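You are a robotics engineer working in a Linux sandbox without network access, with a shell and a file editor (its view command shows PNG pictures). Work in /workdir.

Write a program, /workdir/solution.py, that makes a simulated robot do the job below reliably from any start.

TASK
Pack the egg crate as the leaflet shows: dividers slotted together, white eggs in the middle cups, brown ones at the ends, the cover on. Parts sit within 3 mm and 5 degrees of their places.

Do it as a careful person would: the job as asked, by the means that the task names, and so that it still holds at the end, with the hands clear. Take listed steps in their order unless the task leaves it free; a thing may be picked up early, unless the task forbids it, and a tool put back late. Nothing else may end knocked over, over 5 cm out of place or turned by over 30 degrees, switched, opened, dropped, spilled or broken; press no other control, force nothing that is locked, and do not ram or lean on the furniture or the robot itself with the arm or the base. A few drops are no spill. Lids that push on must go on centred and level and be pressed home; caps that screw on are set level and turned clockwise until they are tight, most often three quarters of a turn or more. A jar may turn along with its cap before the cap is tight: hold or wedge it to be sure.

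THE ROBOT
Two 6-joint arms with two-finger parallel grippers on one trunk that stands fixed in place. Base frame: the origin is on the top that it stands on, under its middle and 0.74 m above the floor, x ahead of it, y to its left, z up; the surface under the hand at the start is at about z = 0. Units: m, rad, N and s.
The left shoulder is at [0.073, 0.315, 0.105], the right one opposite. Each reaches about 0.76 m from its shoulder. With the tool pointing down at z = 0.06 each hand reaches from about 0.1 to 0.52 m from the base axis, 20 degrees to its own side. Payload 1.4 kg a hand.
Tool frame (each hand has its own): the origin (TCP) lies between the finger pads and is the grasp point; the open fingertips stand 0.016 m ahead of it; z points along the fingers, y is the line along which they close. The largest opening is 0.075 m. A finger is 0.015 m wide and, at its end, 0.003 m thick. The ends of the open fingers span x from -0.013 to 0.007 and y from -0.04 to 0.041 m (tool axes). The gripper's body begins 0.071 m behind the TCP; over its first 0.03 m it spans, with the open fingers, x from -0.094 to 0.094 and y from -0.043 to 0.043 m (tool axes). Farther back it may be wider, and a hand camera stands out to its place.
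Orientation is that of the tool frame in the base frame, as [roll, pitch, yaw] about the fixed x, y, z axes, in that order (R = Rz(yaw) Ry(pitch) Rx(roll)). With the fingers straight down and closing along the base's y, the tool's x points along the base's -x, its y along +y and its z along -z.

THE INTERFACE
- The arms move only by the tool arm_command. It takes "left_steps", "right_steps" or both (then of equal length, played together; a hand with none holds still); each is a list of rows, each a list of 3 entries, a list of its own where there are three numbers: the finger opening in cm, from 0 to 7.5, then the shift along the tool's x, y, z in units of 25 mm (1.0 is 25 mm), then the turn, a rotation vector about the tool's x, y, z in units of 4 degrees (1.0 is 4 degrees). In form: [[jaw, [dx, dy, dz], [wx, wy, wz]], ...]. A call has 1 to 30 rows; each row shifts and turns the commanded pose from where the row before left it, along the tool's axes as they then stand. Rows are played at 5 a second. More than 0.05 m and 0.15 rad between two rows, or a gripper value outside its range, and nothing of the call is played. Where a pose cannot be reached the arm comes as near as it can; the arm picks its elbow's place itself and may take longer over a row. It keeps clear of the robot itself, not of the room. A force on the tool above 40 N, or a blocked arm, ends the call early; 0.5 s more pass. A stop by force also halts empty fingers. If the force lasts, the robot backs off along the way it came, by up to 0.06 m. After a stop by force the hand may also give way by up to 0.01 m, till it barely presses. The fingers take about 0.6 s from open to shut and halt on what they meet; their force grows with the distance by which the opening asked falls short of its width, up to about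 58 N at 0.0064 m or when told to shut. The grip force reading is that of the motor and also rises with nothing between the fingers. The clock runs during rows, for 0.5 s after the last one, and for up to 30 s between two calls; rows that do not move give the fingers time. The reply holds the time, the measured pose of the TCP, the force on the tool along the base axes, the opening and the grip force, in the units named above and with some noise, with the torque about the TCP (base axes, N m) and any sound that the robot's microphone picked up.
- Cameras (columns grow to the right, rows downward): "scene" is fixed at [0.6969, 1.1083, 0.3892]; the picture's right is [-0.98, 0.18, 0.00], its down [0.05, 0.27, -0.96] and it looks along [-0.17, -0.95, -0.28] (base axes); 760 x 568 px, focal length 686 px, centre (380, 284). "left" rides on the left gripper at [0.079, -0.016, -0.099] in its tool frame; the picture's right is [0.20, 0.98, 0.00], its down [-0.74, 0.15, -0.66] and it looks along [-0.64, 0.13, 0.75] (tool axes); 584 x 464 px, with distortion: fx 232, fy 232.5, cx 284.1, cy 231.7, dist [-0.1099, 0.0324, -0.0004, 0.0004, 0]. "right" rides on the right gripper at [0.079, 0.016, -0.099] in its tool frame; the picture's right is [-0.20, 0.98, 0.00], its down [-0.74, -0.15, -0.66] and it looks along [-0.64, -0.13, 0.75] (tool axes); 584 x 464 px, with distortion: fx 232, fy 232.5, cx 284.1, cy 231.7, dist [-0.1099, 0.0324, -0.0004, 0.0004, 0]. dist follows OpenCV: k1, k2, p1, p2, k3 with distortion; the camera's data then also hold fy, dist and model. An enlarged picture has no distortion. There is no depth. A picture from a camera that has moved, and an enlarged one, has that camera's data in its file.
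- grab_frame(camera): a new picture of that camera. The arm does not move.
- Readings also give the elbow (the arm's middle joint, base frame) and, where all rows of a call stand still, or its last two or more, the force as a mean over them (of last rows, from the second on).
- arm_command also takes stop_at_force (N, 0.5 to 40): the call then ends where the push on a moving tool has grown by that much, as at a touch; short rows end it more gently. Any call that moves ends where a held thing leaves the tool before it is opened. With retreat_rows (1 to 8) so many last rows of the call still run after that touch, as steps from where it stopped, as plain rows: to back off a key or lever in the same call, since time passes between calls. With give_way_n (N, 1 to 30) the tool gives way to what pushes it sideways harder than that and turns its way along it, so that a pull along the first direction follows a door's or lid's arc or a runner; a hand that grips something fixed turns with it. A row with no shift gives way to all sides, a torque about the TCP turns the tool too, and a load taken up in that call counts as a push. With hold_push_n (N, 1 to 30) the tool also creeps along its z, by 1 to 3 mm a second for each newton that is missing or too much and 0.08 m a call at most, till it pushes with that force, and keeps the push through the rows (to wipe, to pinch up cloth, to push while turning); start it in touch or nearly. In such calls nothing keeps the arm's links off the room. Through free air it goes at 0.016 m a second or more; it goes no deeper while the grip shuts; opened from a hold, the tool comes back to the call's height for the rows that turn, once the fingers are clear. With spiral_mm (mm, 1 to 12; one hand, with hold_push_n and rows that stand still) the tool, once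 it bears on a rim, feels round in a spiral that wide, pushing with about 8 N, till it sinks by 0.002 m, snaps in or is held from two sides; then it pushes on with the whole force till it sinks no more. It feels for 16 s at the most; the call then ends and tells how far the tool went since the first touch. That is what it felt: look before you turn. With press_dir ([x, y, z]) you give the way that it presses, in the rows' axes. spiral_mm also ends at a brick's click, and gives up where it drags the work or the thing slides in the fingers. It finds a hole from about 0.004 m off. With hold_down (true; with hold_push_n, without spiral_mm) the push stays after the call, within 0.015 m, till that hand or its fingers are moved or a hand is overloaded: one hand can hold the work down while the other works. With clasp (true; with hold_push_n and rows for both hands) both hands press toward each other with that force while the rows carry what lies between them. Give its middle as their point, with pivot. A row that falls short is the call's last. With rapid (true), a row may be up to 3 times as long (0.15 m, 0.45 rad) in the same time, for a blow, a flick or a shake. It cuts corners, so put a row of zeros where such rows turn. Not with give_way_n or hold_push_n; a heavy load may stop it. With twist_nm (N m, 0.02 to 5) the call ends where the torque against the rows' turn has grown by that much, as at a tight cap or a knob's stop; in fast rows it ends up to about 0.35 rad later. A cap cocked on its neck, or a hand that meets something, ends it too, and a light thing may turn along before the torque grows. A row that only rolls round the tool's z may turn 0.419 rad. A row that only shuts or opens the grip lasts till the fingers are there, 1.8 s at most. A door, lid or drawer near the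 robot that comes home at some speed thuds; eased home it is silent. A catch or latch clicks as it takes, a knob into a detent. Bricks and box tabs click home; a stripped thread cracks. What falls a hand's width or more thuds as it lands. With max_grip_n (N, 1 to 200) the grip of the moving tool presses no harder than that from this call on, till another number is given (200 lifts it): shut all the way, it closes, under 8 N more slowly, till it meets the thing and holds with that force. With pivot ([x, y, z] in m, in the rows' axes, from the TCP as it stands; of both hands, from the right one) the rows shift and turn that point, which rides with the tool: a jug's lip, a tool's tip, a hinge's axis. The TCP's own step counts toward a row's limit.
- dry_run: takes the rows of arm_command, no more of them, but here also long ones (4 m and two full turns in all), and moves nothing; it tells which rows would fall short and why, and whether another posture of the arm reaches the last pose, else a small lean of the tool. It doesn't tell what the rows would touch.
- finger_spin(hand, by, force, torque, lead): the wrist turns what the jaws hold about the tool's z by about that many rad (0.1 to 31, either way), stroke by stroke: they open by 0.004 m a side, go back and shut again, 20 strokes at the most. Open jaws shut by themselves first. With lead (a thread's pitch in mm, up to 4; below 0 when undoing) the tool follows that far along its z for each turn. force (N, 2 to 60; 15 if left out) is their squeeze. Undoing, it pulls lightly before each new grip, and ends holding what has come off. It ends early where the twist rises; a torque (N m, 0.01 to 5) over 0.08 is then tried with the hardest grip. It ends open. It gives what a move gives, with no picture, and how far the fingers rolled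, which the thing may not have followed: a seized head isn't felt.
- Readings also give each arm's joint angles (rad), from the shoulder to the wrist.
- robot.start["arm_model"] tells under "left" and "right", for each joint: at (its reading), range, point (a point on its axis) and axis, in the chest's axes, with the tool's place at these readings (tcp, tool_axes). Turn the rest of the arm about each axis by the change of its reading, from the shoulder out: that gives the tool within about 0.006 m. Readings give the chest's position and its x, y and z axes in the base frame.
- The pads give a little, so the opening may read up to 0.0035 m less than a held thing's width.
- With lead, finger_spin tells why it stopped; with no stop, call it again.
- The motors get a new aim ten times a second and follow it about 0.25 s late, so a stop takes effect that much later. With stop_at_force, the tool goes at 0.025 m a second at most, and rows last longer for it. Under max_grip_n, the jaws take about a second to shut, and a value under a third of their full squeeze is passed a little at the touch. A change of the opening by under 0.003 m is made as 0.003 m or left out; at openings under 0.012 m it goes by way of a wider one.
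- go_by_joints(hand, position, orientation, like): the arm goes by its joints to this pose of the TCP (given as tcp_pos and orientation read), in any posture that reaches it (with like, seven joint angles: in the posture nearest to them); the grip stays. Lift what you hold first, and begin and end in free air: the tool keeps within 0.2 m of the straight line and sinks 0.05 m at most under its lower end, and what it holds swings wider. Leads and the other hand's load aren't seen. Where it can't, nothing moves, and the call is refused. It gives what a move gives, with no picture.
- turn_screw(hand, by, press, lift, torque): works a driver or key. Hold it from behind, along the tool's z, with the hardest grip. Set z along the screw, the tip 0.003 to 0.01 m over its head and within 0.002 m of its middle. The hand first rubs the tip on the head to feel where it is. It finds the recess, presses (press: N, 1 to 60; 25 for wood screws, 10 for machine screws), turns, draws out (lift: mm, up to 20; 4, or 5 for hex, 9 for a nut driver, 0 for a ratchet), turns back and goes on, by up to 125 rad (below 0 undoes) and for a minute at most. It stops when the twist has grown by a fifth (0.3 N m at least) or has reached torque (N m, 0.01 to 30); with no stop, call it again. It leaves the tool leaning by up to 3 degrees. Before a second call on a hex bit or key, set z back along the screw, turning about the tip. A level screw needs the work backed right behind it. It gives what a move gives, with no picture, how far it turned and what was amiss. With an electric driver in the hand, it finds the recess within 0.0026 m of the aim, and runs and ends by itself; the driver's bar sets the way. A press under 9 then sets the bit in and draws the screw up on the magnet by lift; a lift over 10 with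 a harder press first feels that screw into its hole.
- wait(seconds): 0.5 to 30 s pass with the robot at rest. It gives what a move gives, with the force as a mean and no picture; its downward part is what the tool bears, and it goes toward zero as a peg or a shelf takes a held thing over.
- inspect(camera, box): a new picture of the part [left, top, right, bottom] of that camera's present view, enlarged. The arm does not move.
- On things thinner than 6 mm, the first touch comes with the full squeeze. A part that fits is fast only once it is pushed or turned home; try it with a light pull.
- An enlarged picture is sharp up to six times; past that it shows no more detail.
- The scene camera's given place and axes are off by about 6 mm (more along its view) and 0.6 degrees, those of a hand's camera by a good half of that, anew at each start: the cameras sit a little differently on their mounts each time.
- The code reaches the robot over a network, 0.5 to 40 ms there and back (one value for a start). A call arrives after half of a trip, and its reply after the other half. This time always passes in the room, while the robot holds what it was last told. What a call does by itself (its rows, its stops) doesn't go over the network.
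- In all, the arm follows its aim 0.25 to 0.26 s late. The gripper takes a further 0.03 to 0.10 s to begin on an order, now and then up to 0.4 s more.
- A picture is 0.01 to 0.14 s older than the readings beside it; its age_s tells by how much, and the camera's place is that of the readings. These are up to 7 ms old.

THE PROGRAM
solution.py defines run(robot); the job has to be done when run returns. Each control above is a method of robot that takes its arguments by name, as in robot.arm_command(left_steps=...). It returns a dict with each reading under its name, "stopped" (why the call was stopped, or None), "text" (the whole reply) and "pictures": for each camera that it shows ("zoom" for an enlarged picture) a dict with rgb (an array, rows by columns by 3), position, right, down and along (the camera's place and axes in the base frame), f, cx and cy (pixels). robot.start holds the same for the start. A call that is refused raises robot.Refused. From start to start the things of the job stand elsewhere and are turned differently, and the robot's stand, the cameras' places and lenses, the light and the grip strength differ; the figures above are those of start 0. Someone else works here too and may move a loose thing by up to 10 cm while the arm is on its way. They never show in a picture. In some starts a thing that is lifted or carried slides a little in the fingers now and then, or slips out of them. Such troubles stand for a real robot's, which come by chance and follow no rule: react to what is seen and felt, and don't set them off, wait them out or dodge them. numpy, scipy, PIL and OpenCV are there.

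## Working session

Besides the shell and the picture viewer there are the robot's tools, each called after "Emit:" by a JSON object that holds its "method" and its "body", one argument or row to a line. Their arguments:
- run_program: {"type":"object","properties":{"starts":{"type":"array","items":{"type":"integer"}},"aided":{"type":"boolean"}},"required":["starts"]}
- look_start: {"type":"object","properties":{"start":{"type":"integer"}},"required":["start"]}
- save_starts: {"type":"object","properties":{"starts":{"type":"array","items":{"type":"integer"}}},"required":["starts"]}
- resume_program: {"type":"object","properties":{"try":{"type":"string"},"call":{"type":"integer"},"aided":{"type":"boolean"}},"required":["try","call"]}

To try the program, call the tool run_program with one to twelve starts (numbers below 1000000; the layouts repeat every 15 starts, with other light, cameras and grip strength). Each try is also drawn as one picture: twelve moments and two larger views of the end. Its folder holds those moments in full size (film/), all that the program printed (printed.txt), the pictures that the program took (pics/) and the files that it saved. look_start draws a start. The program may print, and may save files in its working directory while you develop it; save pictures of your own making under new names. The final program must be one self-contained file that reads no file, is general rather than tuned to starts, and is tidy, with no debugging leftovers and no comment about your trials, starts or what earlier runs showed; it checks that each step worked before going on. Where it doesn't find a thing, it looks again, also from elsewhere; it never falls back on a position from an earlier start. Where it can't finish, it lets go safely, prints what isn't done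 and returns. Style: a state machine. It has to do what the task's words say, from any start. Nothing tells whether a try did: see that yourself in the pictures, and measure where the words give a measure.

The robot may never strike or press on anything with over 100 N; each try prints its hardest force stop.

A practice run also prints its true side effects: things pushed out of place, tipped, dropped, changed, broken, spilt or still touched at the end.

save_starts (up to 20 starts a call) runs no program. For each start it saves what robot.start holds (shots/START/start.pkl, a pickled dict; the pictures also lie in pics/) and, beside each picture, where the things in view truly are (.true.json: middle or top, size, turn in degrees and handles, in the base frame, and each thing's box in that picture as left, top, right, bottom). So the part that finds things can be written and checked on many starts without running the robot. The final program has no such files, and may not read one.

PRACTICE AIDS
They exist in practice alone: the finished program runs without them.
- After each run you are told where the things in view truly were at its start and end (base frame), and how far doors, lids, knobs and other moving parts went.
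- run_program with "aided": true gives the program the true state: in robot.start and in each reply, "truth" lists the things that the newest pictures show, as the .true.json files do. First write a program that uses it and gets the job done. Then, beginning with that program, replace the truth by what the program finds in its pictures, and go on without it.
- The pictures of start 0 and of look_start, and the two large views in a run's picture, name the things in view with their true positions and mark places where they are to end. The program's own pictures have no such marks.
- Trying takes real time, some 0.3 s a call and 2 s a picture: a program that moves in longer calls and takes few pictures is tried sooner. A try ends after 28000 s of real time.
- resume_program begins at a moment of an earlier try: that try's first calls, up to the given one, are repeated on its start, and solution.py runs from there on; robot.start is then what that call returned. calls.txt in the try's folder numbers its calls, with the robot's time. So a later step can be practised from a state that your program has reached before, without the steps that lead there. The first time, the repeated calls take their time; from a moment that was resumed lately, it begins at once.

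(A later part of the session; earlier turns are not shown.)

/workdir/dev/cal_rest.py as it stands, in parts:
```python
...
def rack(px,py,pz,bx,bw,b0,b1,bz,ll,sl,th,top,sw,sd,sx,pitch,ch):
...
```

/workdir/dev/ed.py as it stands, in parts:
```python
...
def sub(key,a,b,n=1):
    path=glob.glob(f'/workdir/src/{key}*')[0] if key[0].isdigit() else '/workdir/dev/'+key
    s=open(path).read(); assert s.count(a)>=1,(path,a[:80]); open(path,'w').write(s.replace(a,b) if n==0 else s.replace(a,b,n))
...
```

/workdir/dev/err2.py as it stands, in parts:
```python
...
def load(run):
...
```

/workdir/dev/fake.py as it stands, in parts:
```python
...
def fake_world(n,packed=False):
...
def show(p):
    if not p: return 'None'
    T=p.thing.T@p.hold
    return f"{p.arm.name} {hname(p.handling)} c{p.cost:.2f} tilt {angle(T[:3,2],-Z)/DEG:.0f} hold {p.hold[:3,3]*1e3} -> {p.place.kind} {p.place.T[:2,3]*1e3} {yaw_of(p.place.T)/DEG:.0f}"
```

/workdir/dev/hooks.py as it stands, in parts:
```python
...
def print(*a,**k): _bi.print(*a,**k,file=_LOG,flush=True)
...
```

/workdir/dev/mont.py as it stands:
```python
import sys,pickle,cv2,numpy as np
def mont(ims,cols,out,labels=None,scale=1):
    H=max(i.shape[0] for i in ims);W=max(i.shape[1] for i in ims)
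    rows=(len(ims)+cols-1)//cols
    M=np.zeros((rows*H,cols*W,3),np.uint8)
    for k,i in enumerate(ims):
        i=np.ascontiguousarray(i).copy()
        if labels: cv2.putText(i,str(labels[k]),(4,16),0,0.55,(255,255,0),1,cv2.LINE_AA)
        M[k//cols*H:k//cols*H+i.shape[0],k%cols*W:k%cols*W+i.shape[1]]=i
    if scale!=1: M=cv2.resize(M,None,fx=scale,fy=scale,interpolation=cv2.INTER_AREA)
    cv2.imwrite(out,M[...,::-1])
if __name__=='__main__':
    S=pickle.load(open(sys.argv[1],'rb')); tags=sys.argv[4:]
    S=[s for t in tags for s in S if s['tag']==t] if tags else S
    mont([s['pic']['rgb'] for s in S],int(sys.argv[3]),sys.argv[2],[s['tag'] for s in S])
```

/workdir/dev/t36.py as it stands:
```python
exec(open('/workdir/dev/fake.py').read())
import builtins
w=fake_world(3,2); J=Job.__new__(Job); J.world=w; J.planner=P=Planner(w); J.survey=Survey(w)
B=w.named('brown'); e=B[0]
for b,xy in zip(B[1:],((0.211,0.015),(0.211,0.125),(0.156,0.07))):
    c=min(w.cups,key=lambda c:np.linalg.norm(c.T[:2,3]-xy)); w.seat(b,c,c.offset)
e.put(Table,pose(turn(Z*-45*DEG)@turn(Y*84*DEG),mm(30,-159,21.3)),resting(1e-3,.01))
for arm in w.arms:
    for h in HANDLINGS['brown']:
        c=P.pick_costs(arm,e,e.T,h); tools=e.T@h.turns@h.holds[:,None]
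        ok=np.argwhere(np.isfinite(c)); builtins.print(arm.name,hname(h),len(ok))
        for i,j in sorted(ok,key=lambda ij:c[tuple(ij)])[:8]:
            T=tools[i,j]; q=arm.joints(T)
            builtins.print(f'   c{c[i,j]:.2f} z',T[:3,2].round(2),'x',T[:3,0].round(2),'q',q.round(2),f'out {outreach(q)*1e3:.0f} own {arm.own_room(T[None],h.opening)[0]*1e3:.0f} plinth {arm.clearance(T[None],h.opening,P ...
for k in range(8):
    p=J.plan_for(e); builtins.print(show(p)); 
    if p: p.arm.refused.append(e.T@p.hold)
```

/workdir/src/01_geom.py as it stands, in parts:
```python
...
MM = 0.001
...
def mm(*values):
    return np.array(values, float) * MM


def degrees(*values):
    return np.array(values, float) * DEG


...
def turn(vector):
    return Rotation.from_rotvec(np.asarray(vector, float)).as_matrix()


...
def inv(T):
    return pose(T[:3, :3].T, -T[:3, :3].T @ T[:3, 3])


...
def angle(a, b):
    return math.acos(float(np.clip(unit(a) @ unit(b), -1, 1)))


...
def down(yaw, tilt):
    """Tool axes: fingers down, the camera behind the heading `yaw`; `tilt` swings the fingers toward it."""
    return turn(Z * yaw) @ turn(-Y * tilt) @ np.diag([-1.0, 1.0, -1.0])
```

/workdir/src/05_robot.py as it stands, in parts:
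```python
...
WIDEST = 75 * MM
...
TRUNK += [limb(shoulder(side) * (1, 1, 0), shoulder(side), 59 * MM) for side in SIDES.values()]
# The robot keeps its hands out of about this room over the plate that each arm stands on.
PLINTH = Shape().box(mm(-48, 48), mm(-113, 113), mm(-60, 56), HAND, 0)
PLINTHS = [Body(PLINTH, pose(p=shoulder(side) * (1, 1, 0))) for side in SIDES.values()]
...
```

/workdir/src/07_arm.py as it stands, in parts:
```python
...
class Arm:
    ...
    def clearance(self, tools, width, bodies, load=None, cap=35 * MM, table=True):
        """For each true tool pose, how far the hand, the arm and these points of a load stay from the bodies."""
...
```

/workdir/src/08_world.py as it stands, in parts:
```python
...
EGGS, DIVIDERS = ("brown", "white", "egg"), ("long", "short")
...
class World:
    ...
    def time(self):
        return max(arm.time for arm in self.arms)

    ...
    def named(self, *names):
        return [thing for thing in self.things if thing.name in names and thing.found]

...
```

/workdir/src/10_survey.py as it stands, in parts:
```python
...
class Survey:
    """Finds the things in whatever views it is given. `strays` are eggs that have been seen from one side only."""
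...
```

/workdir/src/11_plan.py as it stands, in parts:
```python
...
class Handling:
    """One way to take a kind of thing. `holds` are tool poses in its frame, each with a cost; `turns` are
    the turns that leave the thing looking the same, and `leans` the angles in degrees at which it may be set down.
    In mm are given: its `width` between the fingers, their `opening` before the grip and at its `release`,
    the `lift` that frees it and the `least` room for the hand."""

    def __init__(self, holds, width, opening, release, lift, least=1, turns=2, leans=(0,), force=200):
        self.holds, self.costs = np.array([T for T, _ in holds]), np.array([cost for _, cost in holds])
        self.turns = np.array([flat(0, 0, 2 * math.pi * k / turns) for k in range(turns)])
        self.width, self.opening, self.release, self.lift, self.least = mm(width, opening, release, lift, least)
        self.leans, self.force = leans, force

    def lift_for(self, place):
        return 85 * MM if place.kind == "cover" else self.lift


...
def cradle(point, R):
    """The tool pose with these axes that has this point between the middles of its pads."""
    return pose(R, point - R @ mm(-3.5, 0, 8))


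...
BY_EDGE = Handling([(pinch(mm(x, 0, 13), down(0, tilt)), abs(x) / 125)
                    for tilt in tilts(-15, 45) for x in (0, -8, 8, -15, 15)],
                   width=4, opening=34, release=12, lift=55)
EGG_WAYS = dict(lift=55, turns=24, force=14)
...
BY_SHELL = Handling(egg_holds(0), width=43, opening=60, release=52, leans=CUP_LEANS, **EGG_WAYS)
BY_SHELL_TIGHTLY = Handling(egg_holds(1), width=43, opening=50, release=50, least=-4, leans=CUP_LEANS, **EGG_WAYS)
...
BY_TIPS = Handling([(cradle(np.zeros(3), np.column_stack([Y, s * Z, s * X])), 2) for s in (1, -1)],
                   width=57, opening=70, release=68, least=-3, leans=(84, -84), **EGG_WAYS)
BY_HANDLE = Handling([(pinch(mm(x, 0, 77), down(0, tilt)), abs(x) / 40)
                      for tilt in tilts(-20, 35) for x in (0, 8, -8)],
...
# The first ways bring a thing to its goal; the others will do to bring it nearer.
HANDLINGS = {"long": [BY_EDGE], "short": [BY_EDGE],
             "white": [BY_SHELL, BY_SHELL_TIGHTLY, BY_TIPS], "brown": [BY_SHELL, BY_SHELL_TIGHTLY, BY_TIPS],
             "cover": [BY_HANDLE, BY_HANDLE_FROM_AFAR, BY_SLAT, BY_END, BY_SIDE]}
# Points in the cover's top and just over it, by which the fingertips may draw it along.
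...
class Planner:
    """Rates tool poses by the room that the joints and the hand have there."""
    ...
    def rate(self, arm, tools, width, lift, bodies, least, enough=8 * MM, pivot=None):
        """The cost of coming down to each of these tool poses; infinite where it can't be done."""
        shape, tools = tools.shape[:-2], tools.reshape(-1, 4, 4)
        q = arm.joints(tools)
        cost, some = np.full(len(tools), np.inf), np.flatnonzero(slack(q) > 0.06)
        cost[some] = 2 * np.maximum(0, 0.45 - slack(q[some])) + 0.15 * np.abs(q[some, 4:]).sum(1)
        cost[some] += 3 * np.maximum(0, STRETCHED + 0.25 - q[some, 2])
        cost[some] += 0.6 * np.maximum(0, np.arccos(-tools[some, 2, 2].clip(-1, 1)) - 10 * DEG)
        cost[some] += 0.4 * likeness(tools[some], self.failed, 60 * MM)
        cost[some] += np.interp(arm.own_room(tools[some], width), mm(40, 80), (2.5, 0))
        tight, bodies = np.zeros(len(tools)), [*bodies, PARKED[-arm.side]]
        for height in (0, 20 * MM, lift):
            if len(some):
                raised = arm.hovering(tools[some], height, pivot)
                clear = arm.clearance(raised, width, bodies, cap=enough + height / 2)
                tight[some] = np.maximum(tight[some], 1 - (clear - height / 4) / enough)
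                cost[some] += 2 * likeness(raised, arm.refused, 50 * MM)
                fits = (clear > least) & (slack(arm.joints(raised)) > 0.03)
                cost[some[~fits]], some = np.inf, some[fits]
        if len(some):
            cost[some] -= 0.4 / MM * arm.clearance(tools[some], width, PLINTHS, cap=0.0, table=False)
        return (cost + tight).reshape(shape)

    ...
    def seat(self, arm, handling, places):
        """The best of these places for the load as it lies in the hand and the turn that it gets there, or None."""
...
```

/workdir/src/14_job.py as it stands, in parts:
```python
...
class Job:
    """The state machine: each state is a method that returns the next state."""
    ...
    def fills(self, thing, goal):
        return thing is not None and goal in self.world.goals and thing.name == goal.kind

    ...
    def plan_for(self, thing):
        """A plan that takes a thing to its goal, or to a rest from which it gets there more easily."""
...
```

```bash
cd /workdir && python3 - <<'E'
import json,glob
for s in (3,18,33,48,63,78,93,108,138,153):
    d=json.load(open(f'shots/{s}/pics/000_scene.true.json'))
    print(s,[(t['name'][:5],[round(x*1e3) for x in t['centre']],t['tilt']) for t in d['things'] if 'hen egg' in t['name']], [(t['name'],[round(x*1e3) for x in t['centre']]) for t in d['things'] if 'tray' in t['name'] or 'crate' in t['name']])
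E
grep -n "class Stance" -A45 src/*.py | cut -d- -f2- | head -70; cat runs/078_start108/printed.txt
```

```text
3 [('brown', [211, 15, 38], 0), ('white', [267, 70, 38], 0), ('brown', [30, -159, 21], 84), ('brown', [211, 125, 38], 0), ('white', [101, 15, 38], 0), ('brown', [156, 70, 38], 0)] [('egg crate', [463, 164, 14]), ('crate cover', [803, 331, 47])]
18 [('brown', [211, 15, 38], 0), ('white', [267, 70, 38], 0), ('brown', [28, -161, 21], 76), ('brown', [211, 125, 38], 0), ('white', [101, 15, 38], 0), ('brown', [156, 70, 38], 0)] [('egg crate', [463, 164, 14]), ('crate cover', [803, 331, 47])]
33 [('brown', [211, 15, 38], 0), ('white', [267, 70, 38], 0), ('brown', [33, -156, 22], 95), ('brown', [211, 125, 38], 0), ('white', [101, 15, 38], 0), ('brown', [156, 70, 38], 0)] [('egg crate', [463, 164, 14]), ('crate cover', [803, 331, 47])]
48 [('brown', [211, 15, 38], 0), ('white', [267, 70, 38], 0), ('brown', [30, -159, 21], 84), ('brown', [211, 125, 38], 0), ('white', [101, 15, 38], 0), ('brown', [156, 70, 38], 0)] [('egg crate', [463, 164, 14]), ('crate cover', [803, 331, 47])]
63 [('brown', [211, 15, 38], 0), ('white', [267, 70, 38], 0), ('brown', [33, -156, 22], 95), ('brown', [211, 125, 38], 0), ('white', [101, 15, 38], 0), ('brown', [156, 70, 38], 0)] [('egg crate', [463, 164, 14]), ('crate cover', [803, 331, 47])]
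78 [('brown', [211, 15, 38], 0), ('white', [267, 70, 38], 0), ('brown', [30, -159, 21], 84), ('brown', [211, 125, 38], 0), ('white', [101, 15, 38], 0), ('brown', [156, 70, 38], 0)] [('egg crate', [463, 164, 14]), ('crate cover', [803, 331, 47])]
93 [('brown', [211, 15, 38], 0), ('white', [267, 70, 38], 0), ('brown', [30, -159, 21], 84), ('brown', [211, 125, 38], 0), ('white', [101, 15, 38], 0), ('brown', [156, 70, 38], 0)] [('egg crate', [463, 164, 14]), ('crate cover', [803, 331, 47])]
108 [('brown', [211, 15, 38], 0), ('white', [267, 70, 38], 0), ('brown', [30, -159, 21], 84), ('brown', [211, 125, 38], 0), ('white', [101, 15, 38], 0), ('brown', [156, 70, 38], 0)] [('egg crate', [463, 164, 14]), ('crate cover', [803, 331, 47])]
138 [('brown', [211, 15, 38], 0), ('white', [267, 70, 38], 0), ('brown', [30, -159, 21], 84), ('brown', [211, 125, 38], 0), ('white', [101, 15, 38], 0), ('brown', [156, 70, 38], 0)] [('egg crate', [463, 164, 14]), ('crate cover', [803, 331, 47])]
153 [('brown', [211, 15, 38], 0), ('white', [267, 70, 38], 0), ('brown', [30, -159, 21], 84), ('brown', [211, 125, 38], 0), ('white', [101, 15, 38], 0), ('brown', [156, 70, 38], 0)] [('egg crate', [463, 164, 14]), ('crate cover', [803, 331, 47])]
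src/10_survey.py:29:class Stance:
30-    """A guess at how an egg rests, with the support that the views so far give it. On the table it stands
31-    or lies; `perched` on the board or the crate it may point any way."""
32-
33-    def __init__(self, T, perched, doubt=spread(4 * MM, 14 * DEG), support=0.0):
34-        self.T, self.perched, self.doubt, self.support = T, perched, doubt, support
35-
36-    @staticmethod
37-    def all_at(point, perched):
38-        tilts = ((0, 1), (35, 6), (70, 8), (105, 8), (140, 6), (175, 1)) if perched else ((0, 1), (84, 8))
39-        return [Stance(pose(turn(Z * 2 * math.pi * k / count) @ turn(Y * tilt * DEG), point), perched)
40-                for tilt, count in tilts for k in range(count)]
41-
42-    @property
43-    def merit(self):
44-        tilt = angle(self.T[:3, 2], Z)
45-        if self.perched:
46-            return self.support - 0.03 * tilt - 0.25 * max(0, tilt - 100 * DEG)
47-        return self.support - 0.5 * max(0, min(tilt, abs(tilt - 90 * DEG) - 15 * DEG))
48-
49-    def refined(self, view, shape, others, stray=2 * MM):
50-        """The guess after this view; on the table, set down along the line of sight."""
51-        doubt = self.doubt + spread([stray, stray, 2 * MM], 2 * DEG) + along_ray(view, self.T[:3, 3], 0.03)
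52-        fit = search_pose(view, Body(shape, self.T), doubt, others)
53-        if fit.info is None:
54-            return self
55-        axis, point = fit.T[:3, 2], fit.T[:3, 3]
56-        R = turn(Z * math.atan2(axis[1], axis[0])) @ turn(Y * angle(axis, Z))
57-        if not self.perched:
58-            point = view.on_level(view.project(point), -shape.support(-R[2:])[0] @ R[2])
59-        tilt_doubt = np.linalg.inv(np.linalg.inv(doubt) + fit.info / 9)[3:, 3:]
60-        doubt = block_diag(np.diag(mm(4, 4, 4 if self.perched else 1) ** 2), tilt_doubt)
61-        return Stance(pose(R, point), self.perched, doubt, self.support + fit.support)
62-
63-
64-class Survey:
65-    """Finds the things in whatever views it is given. `strays` are eggs that have been seen from one side only."""
66-
67-    def __init__(self, world):
68-        self.world, self.strays = world, set()
69-
70-    def missing(self):
71-        world = self.world
72-        names = [thing.name for thing in world.things if not thing.found and thing.name not in EGGS]
73-        return names + [kind for kind, count in EGG_COUNT.items() for _ in range(count - len(world.named(kind)))]
74-
Setback: the right arm finds no free way.
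Setback: the right arm finds no free way.
Setback: the right arm stopped: it fell short.
Setback: the right arm finds no free way.
Setback: the right arm finds no free way.
Setback: the right arm finds no free way.
Setback: the right arm finds no free way.
Setback: the right arm finds no free way.
Setback: the left arm finds no free way.
Setback: the right arm finds no free way.
Setback: the right arm finds no free way.
Setback: the right arm finds no free way.
Setback: the right arm finds no free way.
Setback: the right arm finds no free way.
Setback: the right arm finds no free way.
Setback: the right arm stopped: it fell short.
Setback: the right arm stopped: it fell short.
Not done: brown, brown, brown, brown, cover not in place.
```

```bash
cd /workdir && grep -n "class Fit" -A22 src/03_view.py; grep -n "^def search_pose" -A32 src/03_view.py; grep -n "WIDEST" src/*.py; grep -n "def leaning" -A8 src/*.py; grep -n "def down" -A6 src/01_geom.py; grep -n "def key_width" -A4 src/*.py; cat dev/build.sh; cat dev/job.py; grep -n "def hname" -A6 dev/*.py; grep -n "def seat" -A14 src/08_world.py
```

```text
146:class Fit:
147-    """A pose found in a picture. Of the edge points `expected` there, `count` show; `info` and `pull` are
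148-    the curvature and the slope of the edges' misfit at that pose."""
149-
150-    def __init__(self, T, count=0, expected=0, info=None, pull=None):
151-        self.T, self.count, self.expected, self.info, self.pull = T, count, expected, info, pull
152-        self.support = count / max(expected, 25)
153-
154-
155-def spread(shift, tilt):
156-    """Covariance of a pose known to within these shifts and turns."""
157-    return np.diag(np.r_[np.broadcast_to(shift, 3), np.broadcast_to(tilt, 3)] ** 2)
158-
159-
160-def turned(doubt, axes):
161-    """A covariance given along these axes, along the axes that they are given in."""
162-    frame = np.kron(np.eye(2), axes[:3, :3])
163-    return frame @ doubt @ frame.T
164-
165-
166-def about(doubt, lever):
167-    """A covariance about one point, about the point that lies `lever` from it."""
168-    carry = np.eye(6)
221:def search_pose(view, body, doubt, others=()):
222-    """Finds the body anywhere within its doubt: tries poses from coarse to fine, then fits the edges."""
223-    root, size = np.linalg.cholesky(doubt), pixel_doubt(view, body, doubt)
224-    starts, width, blur = np.zeros((1, 6)), 1.6, float(np.clip(size / 3, 1.5, 8))
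225-    while size * width > 2.5:
226-        count = len(DRAWS) // len(starts) * len(starts)
227-        draws = np.repeat(starts, count // len(starts), 0) + DRAWS[:count] * width
228-        scores = edge_scores(view, body, draws @ root.T, others, round(blur, 1)) - 0.001 * (draws ** 2).sum(1)
229-        width, blur, starts = width * 0.3, max(blur * 0.55, 1.2), []
230-        for k in np.argsort(-scores)[:150]:
231-            if len(starts) < 5 and all(np.linalg.norm(draws[k] - other) > 2 * width for other in starts):
232-                starts.append(draws[k])
233-        starts = np.array(starts)
234-    best = None
235-    for start in starts[:2]:
236-        fit = fit_pose(view, Body(body.shape, nudged(body.T, root @ start)), 2 * doubt, others, anchor=body.T)
237-        best = fit if best is None or fit.count > best.count else best
238-        if best.support > 0.85:
239-            break
240-    return best
src/05_robot.py:19:WIDEST = 75 * MM
src/07_arm.py:65:        self.jaw, self.load = WIDEST, None
src/12_scout.py:22:        return tool if arm.clearance(tool[None], WIDEST, self.world.standing(arm.load))[0] > 25 * MM else None
src/12_scout.py:37:            return arm.clearance(tools, WIDEST, bodies, arm.load_points(), 2 * ELBOW_ROOM, table=False).min()
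src/12_scout.py:93:            clear = arm.clearance(tools, WIDEST, [*world.standing(), PARKED[-arm.side]])
src/12_scout.py:104:            arm.jaw = WIDEST
src/08_world.py:10:def leaning(axes):
src/08_world.py-11-    """The pose on its cup of an egg with these axes."""
src/08_world.py-12-    return pose(axes, -EGG_PIVOT[2] * axes[:, 2] * (1, 1, 0))
src/08_world.py-13-
src/08_world.py-14-
src/08_world.py-15-def underside(thing, T):
src/08_world.py-16-    return apply(T, thing.shape.points)[:, 2].min()
src/08_world.py-17-
src/08_world.py-18-
104:def down(yaw, tilt):
105-    """Tool axes: fingers down, the camera behind the heading `yaw`; `tilt` swings the fingers toward it."""
106-    return turn(Z * yaw) @ turn(-Y * tilt) @ np.diag([-1.0, 1.0, -1.0])
107-
src/07_arm.py:21:def key_width(width):
src/07_arm.py-22-    return round(width / (0.5 * MM)) * 0.5 * MM
src/07_arm.py-23-
src/07_arm.py-24-
src/07_arm.py-25-def distance_between(A, B):
#!/bin/sh
# usage: build.sh [extra dev files]
cd /workdir; cat src/[01]*.py "$@" > solution.py; python3 -m py_compile solution.py && wc -l solution.py

def _wrap(name):
    f=getattr(Job,name)
    def g(self):
        print(f'== {name} call {LAST.get("n")} cpu {_tm.process_time()-_T0:.0f}')
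        if name=='recover': LAST['sb']=LAST.get('sb',0)+1
        st=set(self.survey.strays); r=f(self)
        if name=='search': print('   missing',self.survey.missing(),compare(self.world))
        if name=='search':
            for t in self.world.things:
                if t.fallen and t.found: print('   FALLEN',t.name,t.at*1e3,_near(t))
        if name in('choose','uncover') and r==self.take:
            p=self.plan; T=p.thing.T@p.hold
            print(f'   PLAN {p.arm.name} {p.thing.name} at {p.thing.at*1e3} {[k for k,v in globals().items() if v is p.handling][0]} cost {p.cost:.2f} tilt {angle(T[:3,2],-Z)/DEG:.0f} -> {p.place.kind} {p.place.T[:3,3]*1e3}')
        if name in('put','take'): print('   ',self.plan.thing.name,_near(self.plan.thing))
        if name=='examine':
            for t in self.world.named(*EGG_COUNT):
                if t in st and t not in self.survey.strays: print('   EXAM',t.name,getattr(t.holder,'name',''),t.place and t.place.kind,_near(t))
        if name=='inspect':
            for t in self.world.contents(self.world.crate): print('   INSP',t.name,t.place and fmt(gap(np.eye(4),inv(t.place.T)@t.T)),_near(t))
        return r
    setattr(Job,name,g)
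_T0=_tm.process_time()
for _n in ('search','choose','take','put','drag','examine','inspect','recover','retire','uncover'): _wrap(_n)
_steer=Hands.steer
def _steer2(self,arm,miss,drop):
    print(f'      steer z {arm.load.at[2]*1e3:.1f} miss {fmt(miss)} drop {drop*1e3:.1f} Fz {arm.force[2]}')
    return _steer(self,arm,miss,drop)
Hands.steer=_steer2
_grip=Arm.grip
def _grip2(self,*a):
    _grip(self,*a); print(f'      grip {a} -> {self.width*1e3:.1f}')
Arm.grip=_grip2
_look=Hands.look
def _look2(self,camera,*things,**k):
    try: return _look(self,camera,*things,**k)
    finally:
        w=self.world; c=[x for x in _truth() if 'egg crate' in x['name']]
        for a in w.arms:
            if a.load and c and w.crate in things:
                th=a.load; mid=apply(th.T,(th.shape.corners.min(0)+th.shape.corners.max(0))/2)
                key={'long':'long div','short':'short div'}.get(th.name,th.name); xs=[x for x in _truth() if key in x['name']]
                if xs:
                    x=min(xs,key=lambda x:np.linalg.norm(mid-x['centre'])); C=truth_T(c[0],CRATE_FEET)
                    if C[:3,0]@w.crate.T[:3,0]<0: C=C@flat(0,0,math.pi)
                    d=apply(inv(w.crate.T),mid)-apply(inv(C),x['centre'])
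                    print(f"   HELD {th.name} est-true {d*1e3} yaw {math.remainder((yaw_of(th.T)-yaw_of(w.crate.T))/DEG-x['yaw']+c[0]['yaw'],180):.1f} tilt {x.get('tilt')}/{angle(th.T[:3,2],Z)/DEG:.1f}")
Hands.look=_look2
SAVE[:]=[1,'long','short','cover']; VERB[0]=0
def _body(robot):
    job=Job(robot)
    try: job.run()
    except Exception:
        import traceback; print(traceback.format_exc()); _bi.print(traceback.format_exc()[-600:])
    _bi.print(f'setbacks {LAST.get("sb",0)} reseats {job.reseats} open {[g.kind for g in job.open_goals()]} calls {LAST.get("n")} cpu {_tm.process_time()-_T0:.0f}')
run=dev_run(_body)
dev/fake.py:35:def hname(h): return [k for k,v in globals().items() if v is h and k.startswith('BY')][0]
dev/fake.py-36-def show(p):
dev/fake.py-37-    if not p: return 'None'
dev/fake.py-38-    T=p.thing.T@p.hold
dev/fake.py-39-    return f"{p.arm.name} {hname(p.handling)} c{p.cost:.2f} tilt {angle(T[:3,2],-Z)/DEG:.0f} hold {p.hold[:3,3]*1e3} -> {p.place.kind} {p.place.T[:2,3]*1e3} {yaw_of(p.place.T)/DEG:.0f}"
19:def seat_doubt(kind, T, placed):
20-    """How closely a thing at pose T follows its slot or cup. An egg tilts about a point under its middle."""
21-    if kind in DIVIDERS:
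22-        return turned(spread(mm(0.5 if placed else 1, 0.4, 0.2), np.array([0.7 if placed else 2, 0.1, 0.5]) * DEG), T)
23-    if kind in EGGS:
24-        tilt = 3 * DEG + angle(T[:3, 2], Z) / 5 if placed else 1 * DEG
25-        return about(spread(0.15 * MM, tilt), T[:3, :3] @ -EGG_PIVOT)
26-    return resting(1 * MM, 0.5 * DEG)
27-
28-
29-class World:
30-    """The robot, its cameras and the things that it knows of. Until a cup of the egg board has been
31-    seen, a stand-in "egg" sits in it."""
32-
33-    def __init__(self, robot):
--
55:    def seat(self, thing, place, T, placed=False):
56-        thing.put(place.holder, T, seat_doubt(thing.name, T, placed), place)
57-
58-    def named(self, *names):
59-        return [thing for thing in self.things if thing.name in names and thing.found]
60-
61-    def occupant(self, place):
62-        return next((thing for thing in self.things if thing.place is place and thing.found), None)
63-
64-    def other(self, arm):
65-        return self.arms[arm is self.arms[0]]
66-
67-    def contents(self, thing):
68-        return [other for other in self.things if other.holder is thing and other.found]
69-
```

```bash
cd /workdir && cat dev/hooks.py | head -130; cat dev/fake.py | head -60
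```

```text
# ======== DEV HOOKS
import pickle as _pk, time as _tm
np.set_printoptions(precision=2,suppress=True,linewidth=170)
def fmt(d): return '('+' '.join(f'{x*1e3:.1f}' for x in d[:3])+' | '+' '.join(f'{x/DEG:.2f}' for x in d[3:])+')'
def truth_T(th,z=0): return flat(th['centre'][0],th['centre'][1],th['yaw']*DEG,z)
import builtins as _bi
_LOG=open('log.txt','w')
def print(*a,**k): _bi.print(*a,**k,file=_LOG,flush=True)
_N=[0]; OBS=[]; CASES=[]; LAST={}
import sys as _sys, types as _ty
_m=_ty.ModuleType('sol'); _sys.modules['sol']=_m
for _c in (Shape,EggShape,Group,Body): _c.__module__='sol'; setattr(_m,_c.__name__,_c)
_vinit=View.__init__
def _vinit2(self,picture): _vinit(self,picture); self.picture=picture; self.truth=LAST.get('truth')
View.__init__=_vinit2
CAP=[1000]
class Spy:
    def __init__(s,r): s.r=r; s.start=r.start; s.Refused=r.Refused; s.n=0
    def __getattr__(s,k):
        def f(**a):
            if s.n>CAP[0]: raise RuntimeError('call cap')
            out=getattr(s.r,k)(**a); s.n+=1; LAST['n']=s.n
            if out.get('truth'): LAST['any']=out['truth']
            if out.get('pictures'): LAST['truth']=out.get('truth')
            for key in out:
                if any(x in key for x in('sound','heard','reach','short','microphone')) and 'every row' not in key: print('   !!',key,out[key])
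            return out
        return f
def true_things(name=''):
    t=LAST.get('truth') or []
    t=t['things'] if isinstance(t,dict) else t
    return [x for x in t if name in x['name']]
def dev_run(body):
    def run(robot):
        t=robot.start.get('truth'); ALL['start']=(t['things'] if isinstance(t,dict) and 'things' in t else t['scene']['things'] if isinstance(t,dict) else t)
        try: body(Spy(robot))
        finally: _pk.dump(OBS,open('obs.pkl','wb')); _pk.dump(CASES,open('cases.pkl','wb'))
    return run
def _draw(view,body,others):
    e=Edges(view,body,others)
    if not hasattr(view,'canvas'): view.canvas=view.rgb.copy()
    if not len(e): return
    px=view.project(apply(body.T,e.points)); f,m=e.search(body.T,1.5,0.6)
    for p,q,mm_ in zip(px,f,m):
        ok=mm_>0.4 and np.linalg.norm(p-q)<1.05
        cv2.circle(view.canvas,(int(p[0]*16),int(p[1]*16)),11,(0,255,0) if ok else (255,0,0),-1,cv2.LINE_AA,4)
def _name(shape):
    for k,v in SHAPES.items():
        if v is shape: return k
    return 'G:'+_name(shape.bodies[0].shape) if isinstance(shape,Group) else 'hand'
_sp=search_pose; SAVE=[1]
def search_pose(view,body,doubt,others=()):
    fit=_sp(view,body,doubt,others)
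    if not hasattr(view,'n'): _N[0]+=1; view.n=_N[0]
    who=_sys._getframe(1).f_code.co_name
    if who!='search': print(f'     {who} v{view.n} {view.camera.name} {_name(body.shape)} at {fit.T[:3,3]*1e3} s{fit.support:.2f} n{fit.count}'+(f' axis {fit.T[:3,2]}' if who=='refined' else ''))
    if who in('confirm','count_eggs','refined') and fit.support>.4 or not hasattr(view,'canvas'):
        _draw(view,Body(body.shape,fit.T),others) if who!='search' else setattr(view,'canvas',view.rgb.copy()); cv2.imwrite(f'v{view.n:03d}.jpg',view.canvas[...,::-1],[1,92])
    return fit
_search=World.search
def _search2(self,view,frame,extra=0.0):
    fit=_search(self,view,frame,extra)
    b=frame.body()
    print(f'   see v{view.n} {view.camera.name} {frame.name}{" wide" if np.any(extra) else ""}: s{fit.support:.2f} n{fit.count} {fmt(gap(b.T,fit.T))}')
    _draw(view,Body(b.shape,fit.T),self.occluders(view,frame))
    cv2.imwrite(f'v{view.n:03d}.jpg',view.canvas[...,::-1],[1,92])
    if view.camera.name!='scene' and fit.info is not None and frame in self.large and frame.holder is Table or frame in self.arms and fit.info is not None:
        a=view.camera.arm; OBS.append(dict(n=view.n,arm=a.name,read=a.read.copy(),aim=a.aim.copy(),given=view.camera.given,mount=view.camera.mount.value.copy(),load=a.load and a.load.name,name=frame.name,rel=inv(view.T)@fit.T,info=turned(fit.info,view.T[:3,:3].T),s=fit.support,count=fit.count,truth=[t for t in (LAST.get('any') or []) if 'crate' in t['name'] or 'leaflet' in t['name']]))
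    if SAVE[0] and frame.name in SAVE: CASES.append(dict(n=view.n,cam=view.camera.name,pic=view.picture,VT=view.T.copy(),name=frame.name,body=b,fit=fit.T,s=fit.support,doubt=self.chart.doubt(frame,view.camera)+extra,others=self.occluders(view,frame),held=getattr(frame,'holder',None) in self.arms,truth=getattr(view,'truth',None)))
    return fit
World.search=_search2
_loosen=Thing.loosen
def _loosen2(self,doubt):
    if _sys._getframe(1).f_code.co_name=='accept': print('   JUMP',self.name)
    _loosen(self,doubt)
Thing.loosen=_loosen2
_aloosen=Arm.loosen
def _aloosen2(self,d): print('   JUMP hand'); _aloosen(self,d)
Arm.loosen=_aloosen2
ALL={}
def compare(w):
    t=list(ALL.get('start') or []); out=[]
    for th in w.things:
        if not th.known or th.name in('board','rack') or th.holder is w.rack and th.name=='short': continue
        key={'long':'long div','short':'short div','crate':'egg crate','egg':'hen'}.get(th.name,th.name)
        c=[x for x in t if key in x['name']]
        if not c: out.append(th.name+'?'); continue
        x=min(c,key=lambda x:np.linalg.norm(th.at[:2]-x['centre'][:2])); d=np.linalg.norm(th.at[:2]-x['centre'][:2])*1e3
        if th.name in EGGS: out.append(f"{th.name[0]}{d:.0f}"+('' if th.place else f"(tilt {angle(th.T[:3,2],Z)/DEG:.0f}/{x.get('tilt')} h{math.atan2(th.T[1,2],th.T[0,2])/DEG:.0f})"))
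        else: out.append(f"{th.name[:4]} {d:.0f}/{math.remainder(yaw_of(th.T)/DEG-x['yaw'],180):.1f}")
    return ' '.join(out)
_play=Arm.play
VERB=[1]
def _play2(self,aims,**o):
    try: _play(self,aims,**o)
    finally:
        if VERB[0]: print(f'      {self.name[0]} {len(aims)}r at {self.at*1e3} lag {fmt(gap(self.read,self.aim))} F{self.force} w{self.width*1e3:.1f}')
Arm.play=_play2

_glance=Hands.glance
def _glance2(self,egg):
    a=angle(egg.T[:3,2],Z)/DEG; _glance(self,egg); print(f'   GLANCE {a:.1f} ->',_near(egg))
Hands.glance=_glance2

def _truth():
    t=LAST.get('any') or []
    return t['things'] if isinstance(t,dict) else t
def _near(thing):
    mid=apply(thing.T,(thing.shape.corners.min(0)+thing.shape.corners.max(0))/2)
    key={'long':'long div','short':'short div','crate':'egg crate','egg':'hen'}.get(thing.name,thing.name)
    c=[x for x in _truth() if key in x['name']]
    if not c: return ''
    x=min(c,key=lambda x:np.linalg.norm(mid-x['centre']))
    return f"TRUE d{(mid-x['centre'])*1e3} tilt {x.get('tilt')} (est {angle(thing.T[:3,2],Z)/DEG:.1f})"
exec(open('/workdir/dev/lib.py').read())
class Fake:
    class Refused(Exception): pass
    def __init__(s,n): s.start=load_start(n)
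    def grab_frame(s,camera): return s.start
def fake_world(n,packed=False):
    r=Fake(n); w=World(r); T=r.start['truth']
    def get(k): return [t for t in T if k in t['name']]
    for th,k,z in((w.crate,'egg crate',CRATE_FEET),(w.cover,'crate cover',0),(w.leaflet,'leaflet',0)):
        if get(k): th.put(Table,truth_T(get(k)[0],z),resting(1e-3,.01))
    if get('leaflet'): pass
    L,S=get('long div'),get('short div')
    if L and len(S)==2:
        mid=min(S,key=lambda s:np.linalg.norm(np.subtract(s['centre'],L[0]['centre'])))
        d=np.subtract(L[0]['centre'],mid['centre']); w.rack.put(Table,flat(*mid['centre'][:2],math.atan2(d[1],d[0])-math.pi/2),resting(1e-3,.01))
    E=get('hen'); on=[e for e in E if abs(e['centre'][2]-.038)<.002]
    best=None
    for c in BOARD_CUPS:
        B=flat(*on[0]['centre'][:2],on[0]['yaw']*DEG)@pose(p=-c*(1,1,0))
        k=sum(min(np.linalg.norm(apply(B,c2)-e['centre']) for c2 in BOARD_CUPS)<.004 for e in on)
        if best is None or k>best[0]: best=(k,B)
    w.board.put(Table,best[1],resting(1e-3,.01))
    w.things=[t for t in w.things if t.name!='egg']
    if packed:
        for t,g in zip(w.named('long','short'),w.goals): w.seat(t,g,g.offset)
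    if packed==2:
        for g in w.goals[3:9]: w.seat(w.add(g.kind),g,g.offset)
    else:
        for e in E:
            t=w.add(e['name'].split()[0])
            if e in on:
                c=min(w.cups,key=lambda c:np.linalg.norm(c.T[:3,3]-e['centre'])); w.seat(t,c,c.offset)
            else: t.put(Table,pose(turn(Z*e['yaw']*DEG)@turn(Y*e['tilt']*DEG),e['centre']),resting(1e-3,.01))
    return w
def hname(h): return [k for k,v in globals().items() if v is h and k.startswith('BY')][0]
def show(p):
    if not p: return 'None'
    T=p.thing.T@p.hold
    return f"{p.arm.name} {hname(p.handling)} c{p.cost:.2f} tilt {angle(T[:3,2],-Z)/DEG:.0f} hold {p.hold[:3,3]*1e3} -> {p.place.kind} {p.place.T[:2,3]*1e3} {yaw_of(p.place.T)/DEG:.0f}"
```

```bash
cd /workdir && grep -n "handling.width\|\.width," src/*.py dev/hooks.py dev/job.py | head; cat dev/lib.py | head -20; cat dev/ed.py; cat > dev/t37.py <<'E'
exec(open('/workdir/dev/fake.py').read())
import builtins,sys,time
n=int(sys.argv[1])
w=fake_world(n); J=Job.__new__(Job); J.world=w; J.planner=P=Planner(w); J.survey=Survey(w)
out=[]
if w.crate.known:
    if w.rack.known:
        for t,g in zip(w.named('long','short'),w.goals):
            if t.known: out.append(t.name+' '+show(J.plan_for(t)))
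            w.seat(t,g,g.offset)
    for k in range(6):
        things=[t for t in w.named(*EGGS) if t.known and not J.fills(t,t.place)]
        things.sort(key=lambda thing: (thing.holder is not w.crate, thing.name != "white", thing.place is not None))
        for t in things:
            t0=time.process_time(); p=J.plan_for(t)
            if p: break
        if not things: break
        out.append(t.name+' '+show(p))
        if p:
            if p.place not in w.goals or angle(p.rest[:3,2],Z)>.05:
                w.seat(t,p.place,inv(p.place.holder.T)@p.rest); p=J.plan_for(t); out.append('   then '+show(p))
            if p: w.seat(t,p.place,p.place.offset)
for o in out: builtins.print(n,o)
E
nproc; time (seq 0 14 | xargs -P 4 -I{} sh -c 'python3 dev/t37.py {} > /tmp/old_{}.txt 2>&1'); cat /tmp/old_3.txt; cat /tmp/old_*.txt | wc -l; grep -l Trace /tmp/old_*.txt
```

```text
src/07_arm.py:291:            room = self.clearance(self.true_for(tools), max(self.width, self.jaw), bodies, self.load_points())
src/08_world.py:116:        pixels, size = whole.project(corners), np.array([whole.width, whole.height])
src/09_find.py:38:        u, v = np.meshgrid(np.arange(1, view.width, 3), np.arange(1, view.height, 3))
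src/09_find.py:44:        taken = cv2.resize(taken.astype(np.uint8), (view.width, view.height), interpolation=cv2.INTER_NEAREST)
src/11_plan.py:14:        self.width, self.opening, self.release, self.lift, self.least = mm(width, opening, release, lift, least)
src/13_hands.py:130:        return max(handling.width - 5 * MM, 0.4 * MM) < arm.width < handling.width + 4 * MM
import glob,pickle,json,sys,time
for _f in sorted(glob.glob('/workdir/src/[01]*.py')):
    exec(compile(open(_f).read(),_f,'exec'))
sys.path.insert(0,'/workdir/dev')
from mont import mont
np.set_printoptions(precision=3,suppress=True,linewidth=170)
def load_shots(run): return {s['tag']:s for s in pickle.load(open(glob.glob(f'/workdir/runs/{run:03d}_*/shots.pkl')[0],'rb'))}
def draw(view,bodies,k=1,others=(),crop=None,found=True):
    im=cv2.resize(view.rgb,None,fx=k,fy=k,interpolation=cv2.INTER_CUBIC) if k!=1 else view.rgb.copy()
    for b in bodies:
        e=Edges(view,b,[o for o in list(bodies)+list(others) if o is not b])
        if not len(e): continue
        px=view.project(apply(b.T,e.points)); f,m=e.search(b.T,1.5,0.6)
        for p,q,mm in zip(px,f,m):
            ok=mm>0.4 and np.linalg.norm(p-q)<1.05
            c=(p+0.5)*k-0.5
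            cv2.circle(im,(int(c[0]*16),int(c[1]*16)),14,(0,255,0) if ok else (255,0,0),-1,cv2.LINE_AA,4)
    if crop: im=im[crop[1]*k:crop[3]*k,crop[0]*k:crop[2]*k]
    return im
def truth_T(th,z=0): return flat(th['centre'][0],th['centre'][1],th['yaw']*DEG,z)
import glob
def sub(key,a,b,n=1):
    path=glob.glob(f'/workdir/src/{key}*')[0] if key[0].isdigit() else '/workdir/dev/'+key
    s=open(path).read(); assert s.count(a)>=1,(path,a[:80]); open(path,'w').write(s.replace(a,b) if n==0 else s.replace(a,b,n))
def cut(key,a,b,new):
    """replace from the start of a up to (not including) b"""
    path=glob.glob(f'/workdir/src/{key}*')[0] if key[0].isdigit() else '/workdir/dev/'+key
    s=open(path).read(); i=s.index(a); j=len(s) if b is None else s.index(b,i); open(path,'w').write(s[:i]+new+s[j:])
2
3 long left BY_EDGE c2.40 tilt 25 hold [21.762 -0.    30.037] -> long [463. 164.] 70
3 short left BY_EDGE c1.79 tilt 20 hold [20.472 -0.    30.087] -> short [452.739 135.809] 160
3 short left BY_EDGE c1.68 tilt 15 hold [19.141 -0.    30.008] -> short [473.261 192.191] 160
3 white left BY_SHELL c1.22 tilt 10 hold [-0.    -4.836 10.771] -> white [434.809 174.261] 70
3 white left BY_SHELL c1.73 tilt 10 hold [-4.188  2.418 10.771] -> white [491.191 153.739] 70
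3 brown right BY_SHELL_TIGHTLY c6.97 tilt 30 hold [-6.297  3.635  8.336] -> egg [155.846 -40.154] -135
3    then right BY_SHELL c1.70 tilt 5 hold [ 7.823 -0.     7.379] -> brown [414.288 117.879] 70
3 brown left BY_SHELL c1.05 tilt 10 hold [-1.252 -4.671 10.771] -> brown [455.33  230.642] 70
3 brown left BY_SHELL c1.53 tilt 10 hold [ 1.252 -4.671 10.771] -> brown [470.67   97.358] 70
3 brown left BY_SHELL c1.50 tilt 10 hold [-1.252 -4.671 10.771] -> brown [511.712 210.121] 70
142
real	0m43.050s
user	1m16.693s
sys	0m0.706s
```

```bash
cd /workdir && sed -i "s/pose(turn(Z\*e\['yaw'\]\*DEG)@turn(Y\*e\['tilt'\]\*DEG)/pose(turn(Z*(e['yaw']+90)*DEG)@turn(Y*e['tilt']*DEG)/" dev/fake.py && grep -c "yaw'\]+90" dev/fake.py && (seq 0 14 | xargs -P 2 -I{} sh -c 'python3 dev/t37.py {} > /tmp/old_{}.txt 2>&1'); python3 - <<'E'
exec(open('/workdir/dev/ed.py').read())
sub('11','''    In mm are given: its `width` between the fingers, their `opening` before the grip and at its `release`,
    the `lift` that frees it and the `least` room for the hand."""''','''    In mm are given: its `width` between the fingers or the range of that, their `opening` before the grip
    and at its `release`, the `lift` that frees it and the `least` room for the hand."""''')
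sub('11','''        self.width, self.opening, self.release, self.lift, self.least = mm(width, opening, release, lift, least)
''','''        self.narrowest, self.widest = np.broadcast_to(width, 2) * MM
        self.opening, self.release, self.lift, self.least = mm(opening, release, lift, least)
''')
sub('11','''BY_HANDLE = Handling(''','''# Beside the robot's base it is taken slantwise instead. It may then turn as the fingers shut.
BY_SLANT = Handling([(cradle(np.zeros(3), turn(X * slant) @ down(0, side * tilt)), 2.5)
                     for slant in degrees(40, -40) for side in (1, -1) for tilt in degrees(50, 70, 90, 110, 130)],
                    width=(43, 50), opening=68, release=66, leans=(84, -84), **EGG_WAYS)
BY_HANDLE = Handling(''')
sub('11','''HANDLINGS = {"long": [BY_EDGE], "short": [BY_EDGE],
             "white": [BY_SHELL, BY_SHELL_TIGHTLY, BY_TIPS], "brown": [BY_SHELL, BY_SHELL_TIGHTLY, BY_TIPS],
''','''HANDLINGS = {"long": [BY_EDGE], "short": [BY_EDGE],
             **dict.fromkeys(("white", "brown"), [BY_SHELL, BY_SHELL_TIGHTLY, BY_TIPS, BY_SLANT]),
''')
sub('11','arm.clearance(tools[some], width, PLINTHS','arm.clearance(tools[some], WIDEST, PLINTHS')
sub('13','max(handling.width - 5 * MM, 0.4 * MM) < arm.width < handling.width + 4 * MM','max(handling.narrowest - 5 * MM, 0.4 * MM) < arm.width < handling.widest + 4 * MM')
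sub('05','# The robot keeps its hands out of about this room over','# The robot keeps its hands, taken as wide open, out of about this room over')
E
(seq 0 14 | xargs -P 2 -I{} sh -c 'python3 dev/t37.py {} > /tmp/new_{}.txt 2>&1'); for i in $(seq 0 14); do diff /tmp/old_$i.txt /tmp/new_$i.txt; done; cat /tmp/new_3.txt; awk 'length>120' src/*.py
```

```text
1
6c6
< 3 brown right BY_SHELL c2.77 tilt 34 hold [-8.378  0.     5.961] -> brown [470.67   97.358] 70
---
> 3 brown right BY_SHELL c4.89 tilt 34 hold [-8.378  0.     5.961] -> brown [470.67   97.358] 70
3 long left BY_EDGE c2.40 tilt 25 hold [21.762 -0.    30.037] -> long [463. 164.] 70
3 short left BY_EDGE c1.79 tilt 20 hold [20.472 -0.    30.087] -> short [452.739 135.809] 160
3 short left BY_EDGE c1.68 tilt 15 hold [19.141 -0.    30.008] -> short [473.261 192.191] 160
3 white left BY_SHELL c1.22 tilt 10 hold [-0.    -4.836 10.771] -> white [434.809 174.261] 70
3 white left BY_SHELL c1.73 tilt 10 hold [-4.188  2.418 10.771] -> white [491.191 153.739] 70
3 brown right BY_SHELL c4.89 tilt 34 hold [-8.378  0.     5.961] -> brown [470.67   97.358] 70
3 brown left BY_SHELL c1.03 tilt 10 hold [-1.252 -4.671 10.771] -> brown [414.288 117.879] 70
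3 brown left BY_SHELL c1.09 tilt 10 hold [ 1.252 -4.671 10.771] -> brown [455.33  230.642] 70
3 brown left BY_SHELL c1.50 tilt 10 hold [-1.252 -4.671 10.771] -> brown [511.712 210.121] 70
```

```bash
cd /workdir && sed -i 's/turn(Z\*-45\*DEG)/turn(Z*45*DEG)/; s/h.opening,PLINTHS/WIDEST,PLINTHS/; s/\[:8\]/[:5]/' dev/t36.py && python3 dev/t36.py
```

```text
left BY_SHELL 3
   c2.94 z [-0.26 -0.54 -0.8 ] x [ 0.7   0.47 -0.54] q [-1.6   0.35  1.64  0.29 -0.26  0.78] out 383 own 253 plinth -4
   c4.24 z [-0.13 -0.45 -0.88] x [ 0.74  0.55 -0.39] q [-1.65  0.42  1.48  0.5  -0.11  0.76] out 403 own 250 plinth -6
   c6.06 z [-0.   -0.35 -0.94] x [ 0.75  0.62 -0.23] q [-1.7   0.53  1.28  0.71  0.03  0.71] out 426 own 242 plinth -8
left BY_SHELL_TIGHTLY 8
   c2.78 z [-0.26 -0.54 -0.8 ] x [ 0.7   0.47 -0.54] q [-1.6   0.35  1.64  0.29 -0.26  0.78] out 383 own 253 plinth -4
   c3.68 z [-0.13 -0.45 -0.88] x [ 0.74  0.55 -0.39] q [-1.65  0.42  1.48  0.5  -0.11  0.76] out 403 own 250 plinth -6
   c3.82 z [-0.38 -0.61 -0.7 ] x [ 0.65  0.37 -0.67] q [-1.54  0.3   1.79  0.07 -0.42  0.79] out 367 own 253 plinth -4
   c4.63 z [-0.49 -0.49 -0.72] x [ 0.51  0.51 -0.69] q [-1.47  0.41  1.59  0.33 -0.58  0.71] out 395 own 257 plinth -5
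   c5.50 z [-0.   -0.35 -0.94] x [ 0.75  0.62 -0.23] q [-1.7   0.53  1.28  0.71  0.03  0.71] out 426 own 242 plinth -8
left BY_TIPS 0
left BY_SLANT 7
   c6.66 z [ 0.08 -0.31 -0.95] x [1.   0.01 0.08] q [-1.77  0.51  1.36  0.71  0.13  1.38] out 414 own 245 plinth -13
   c7.09 z [ 0.08 -0.31 -0.95] x [-1.   -0.01 -0.08] q [-1.58  0.47  1.41  0.69  0.07 -1.57] out 404 own 251 plinth -13
   c7.24 z [-0.26 -0.3  -0.92] x [-0.96  0.09  0.25] q [-1.43  0.54  1.37  0.69 -0.33 -1.43] out 415 own 242 plinth -13
   c8.03 z [-0.09 -0.13 -0.99] x [-0.99 -0.04  0.1 ] q [-1.51  0.63  1.13  0.99 -0.12 -1.57] out 435 own 231 plinth -13
   c8.45 z [ 0.25 -0.11 -0.96] x [-0.97 -0.09 -0.25] q [-1.65  0.65  1.07  1.07  0.25 -1.71] out 437 own 212 plinth -14
right BY_SHELL 26
   c2.34 z [-0.17 -0.17 -0.97] x [-0.69 -0.69  0.24] q [ 1.42 -0.1   2.14  1.06  0.16  0.61] out 204 own 79 plinth -5
   c2.73 z [-0.29 -0.29 -0.91] x [-0.65 -0.65  0.41] q [1.35 0.07 2.06 1.13 0.24 0.52] out 226 own 92 plinth -6
   c3.11 z [ 0.13 -0.23 -0.96] x [-0.74 -0.67  0.06] q [ 1.66 -0.07  2.08  1.13 -0.09  0.92] out 213 own 85 plinth -6
   c3.12 z [-0.4  -0.4  -0.83] x [-0.59 -0.59  0.56] q [1.3  0.24 1.98 1.21 0.29 0.43] out 246 own 98 plinth -6
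   c3.43 z [ 0.25 -0.11 -0.96] x [-0.7 -0.7 -0.1] q [ 1.79 -0.17  2.13  1.1  -0.21  1.03] out 197 own 76 plinth -6
right BY_SHELL_TIGHTLY 37
   c2.31 z [-0.17 -0.17 -0.97] x [-0.69 -0.69  0.24] q [ 1.42 -0.1   2.14  1.06  0.16  0.61] out 204 own 83 plinth -5
   c2.73 z [-0.29 -0.29 -0.91] x [-0.65 -0.65  0.41] q [1.35 0.07 2.06 1.13 0.24 0.52] out 226 own 95 plinth -6
   c2.95 z [ 0.13 -0.23 -0.96] x [-0.74 -0.67  0.06] q [ 1.66 -0.07  2.08  1.13 -0.09  0.92] out 213 own 89 plinth -6
   c3.03 z [ 0.25 -0.11 -0.96] x [-0.7 -0.7 -0.1] q [ 1.79 -0.17  2.13  1.1  -0.21  1.03] out 197 own 80 plinth -6
   c3.12 z [-0.4  -0.4  -0.83] x [-0.59 -0.59  0.56] q [1.3  0.24 1.98 1.21 0.29 0.43] out 246 own 98 plinth -6
right BY_TIPS 0
right BY_SLANT 25
   c3.96 z [-0.3  -0.26 -0.92] x [ 0.09 -0.96  0.25] q [ 1.48  0.04  2.05  1.11  0.3  -0.19] out 228 own 35 plinth 18
   c6.66 z [ 0.25 -0.11 -0.96] x [0.97 0.09 0.25] q [ 2.19 -0.14  2.17  1.1  -0.13 -1.01] out 194 own 71 plinth -14
   c6.72 z [ 0.08 -0.31 -0.95] x [1.   0.01 0.08] q [ 1.97 -0.04  2.07  1.18  0.06 -1.18] out 213 own 83 plinth -13
   c6.76 z [-0.09 -0.13 -0.99] x [-0.99 -0.04  0.1 ] q [ 1.41 -0.28  2.24  1.09  0.09  1.35] out 169 own 63 plinth -13
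   c6.82 z [ 0.57 -0.08 -0.82] x [0.82 0.12 0.56] q [ 2.4   0.14  2.09  1.17 -0.33 -0.76] out 221 own 81 plinth -14
right BY_SHELL c4.89 tilt 34 hold [-8.378  0.     5.961] -> brown [470.67   97.358] 70
left BY_SHELL c4.96 tilt 37 hold [-3.746  1.004 11.323] -> brown [455.33  230.642] 70
right BY_SHELL c5.02 tilt 14 hold [-8.715  0.     2.947] -> egg [155.846 -40.154] -135
right BY_SHELL c6.01 tilt 15 hold [-8.197  2.196  1.442] -> egg [155.846 -40.154] -135
right BY_SHELL c6.32 tilt 37 hold [-8.093  2.168  5.961] -> brown [470.67   97.358] 70
right BY_SHELL c6.32 tilt 37 hold [-8.093 -2.168  5.961] -> brown [470.67   97.358] 70
right BY_SHELL c7.32 tilt 44 hold [-7.823  0.     7.379] -> brown [414.288 117.879] 70
right BY_SHELL c8.00 tilt 16 hold [-7.727  2.071  0.   ] -> egg [155.846 -40.154] -135
```

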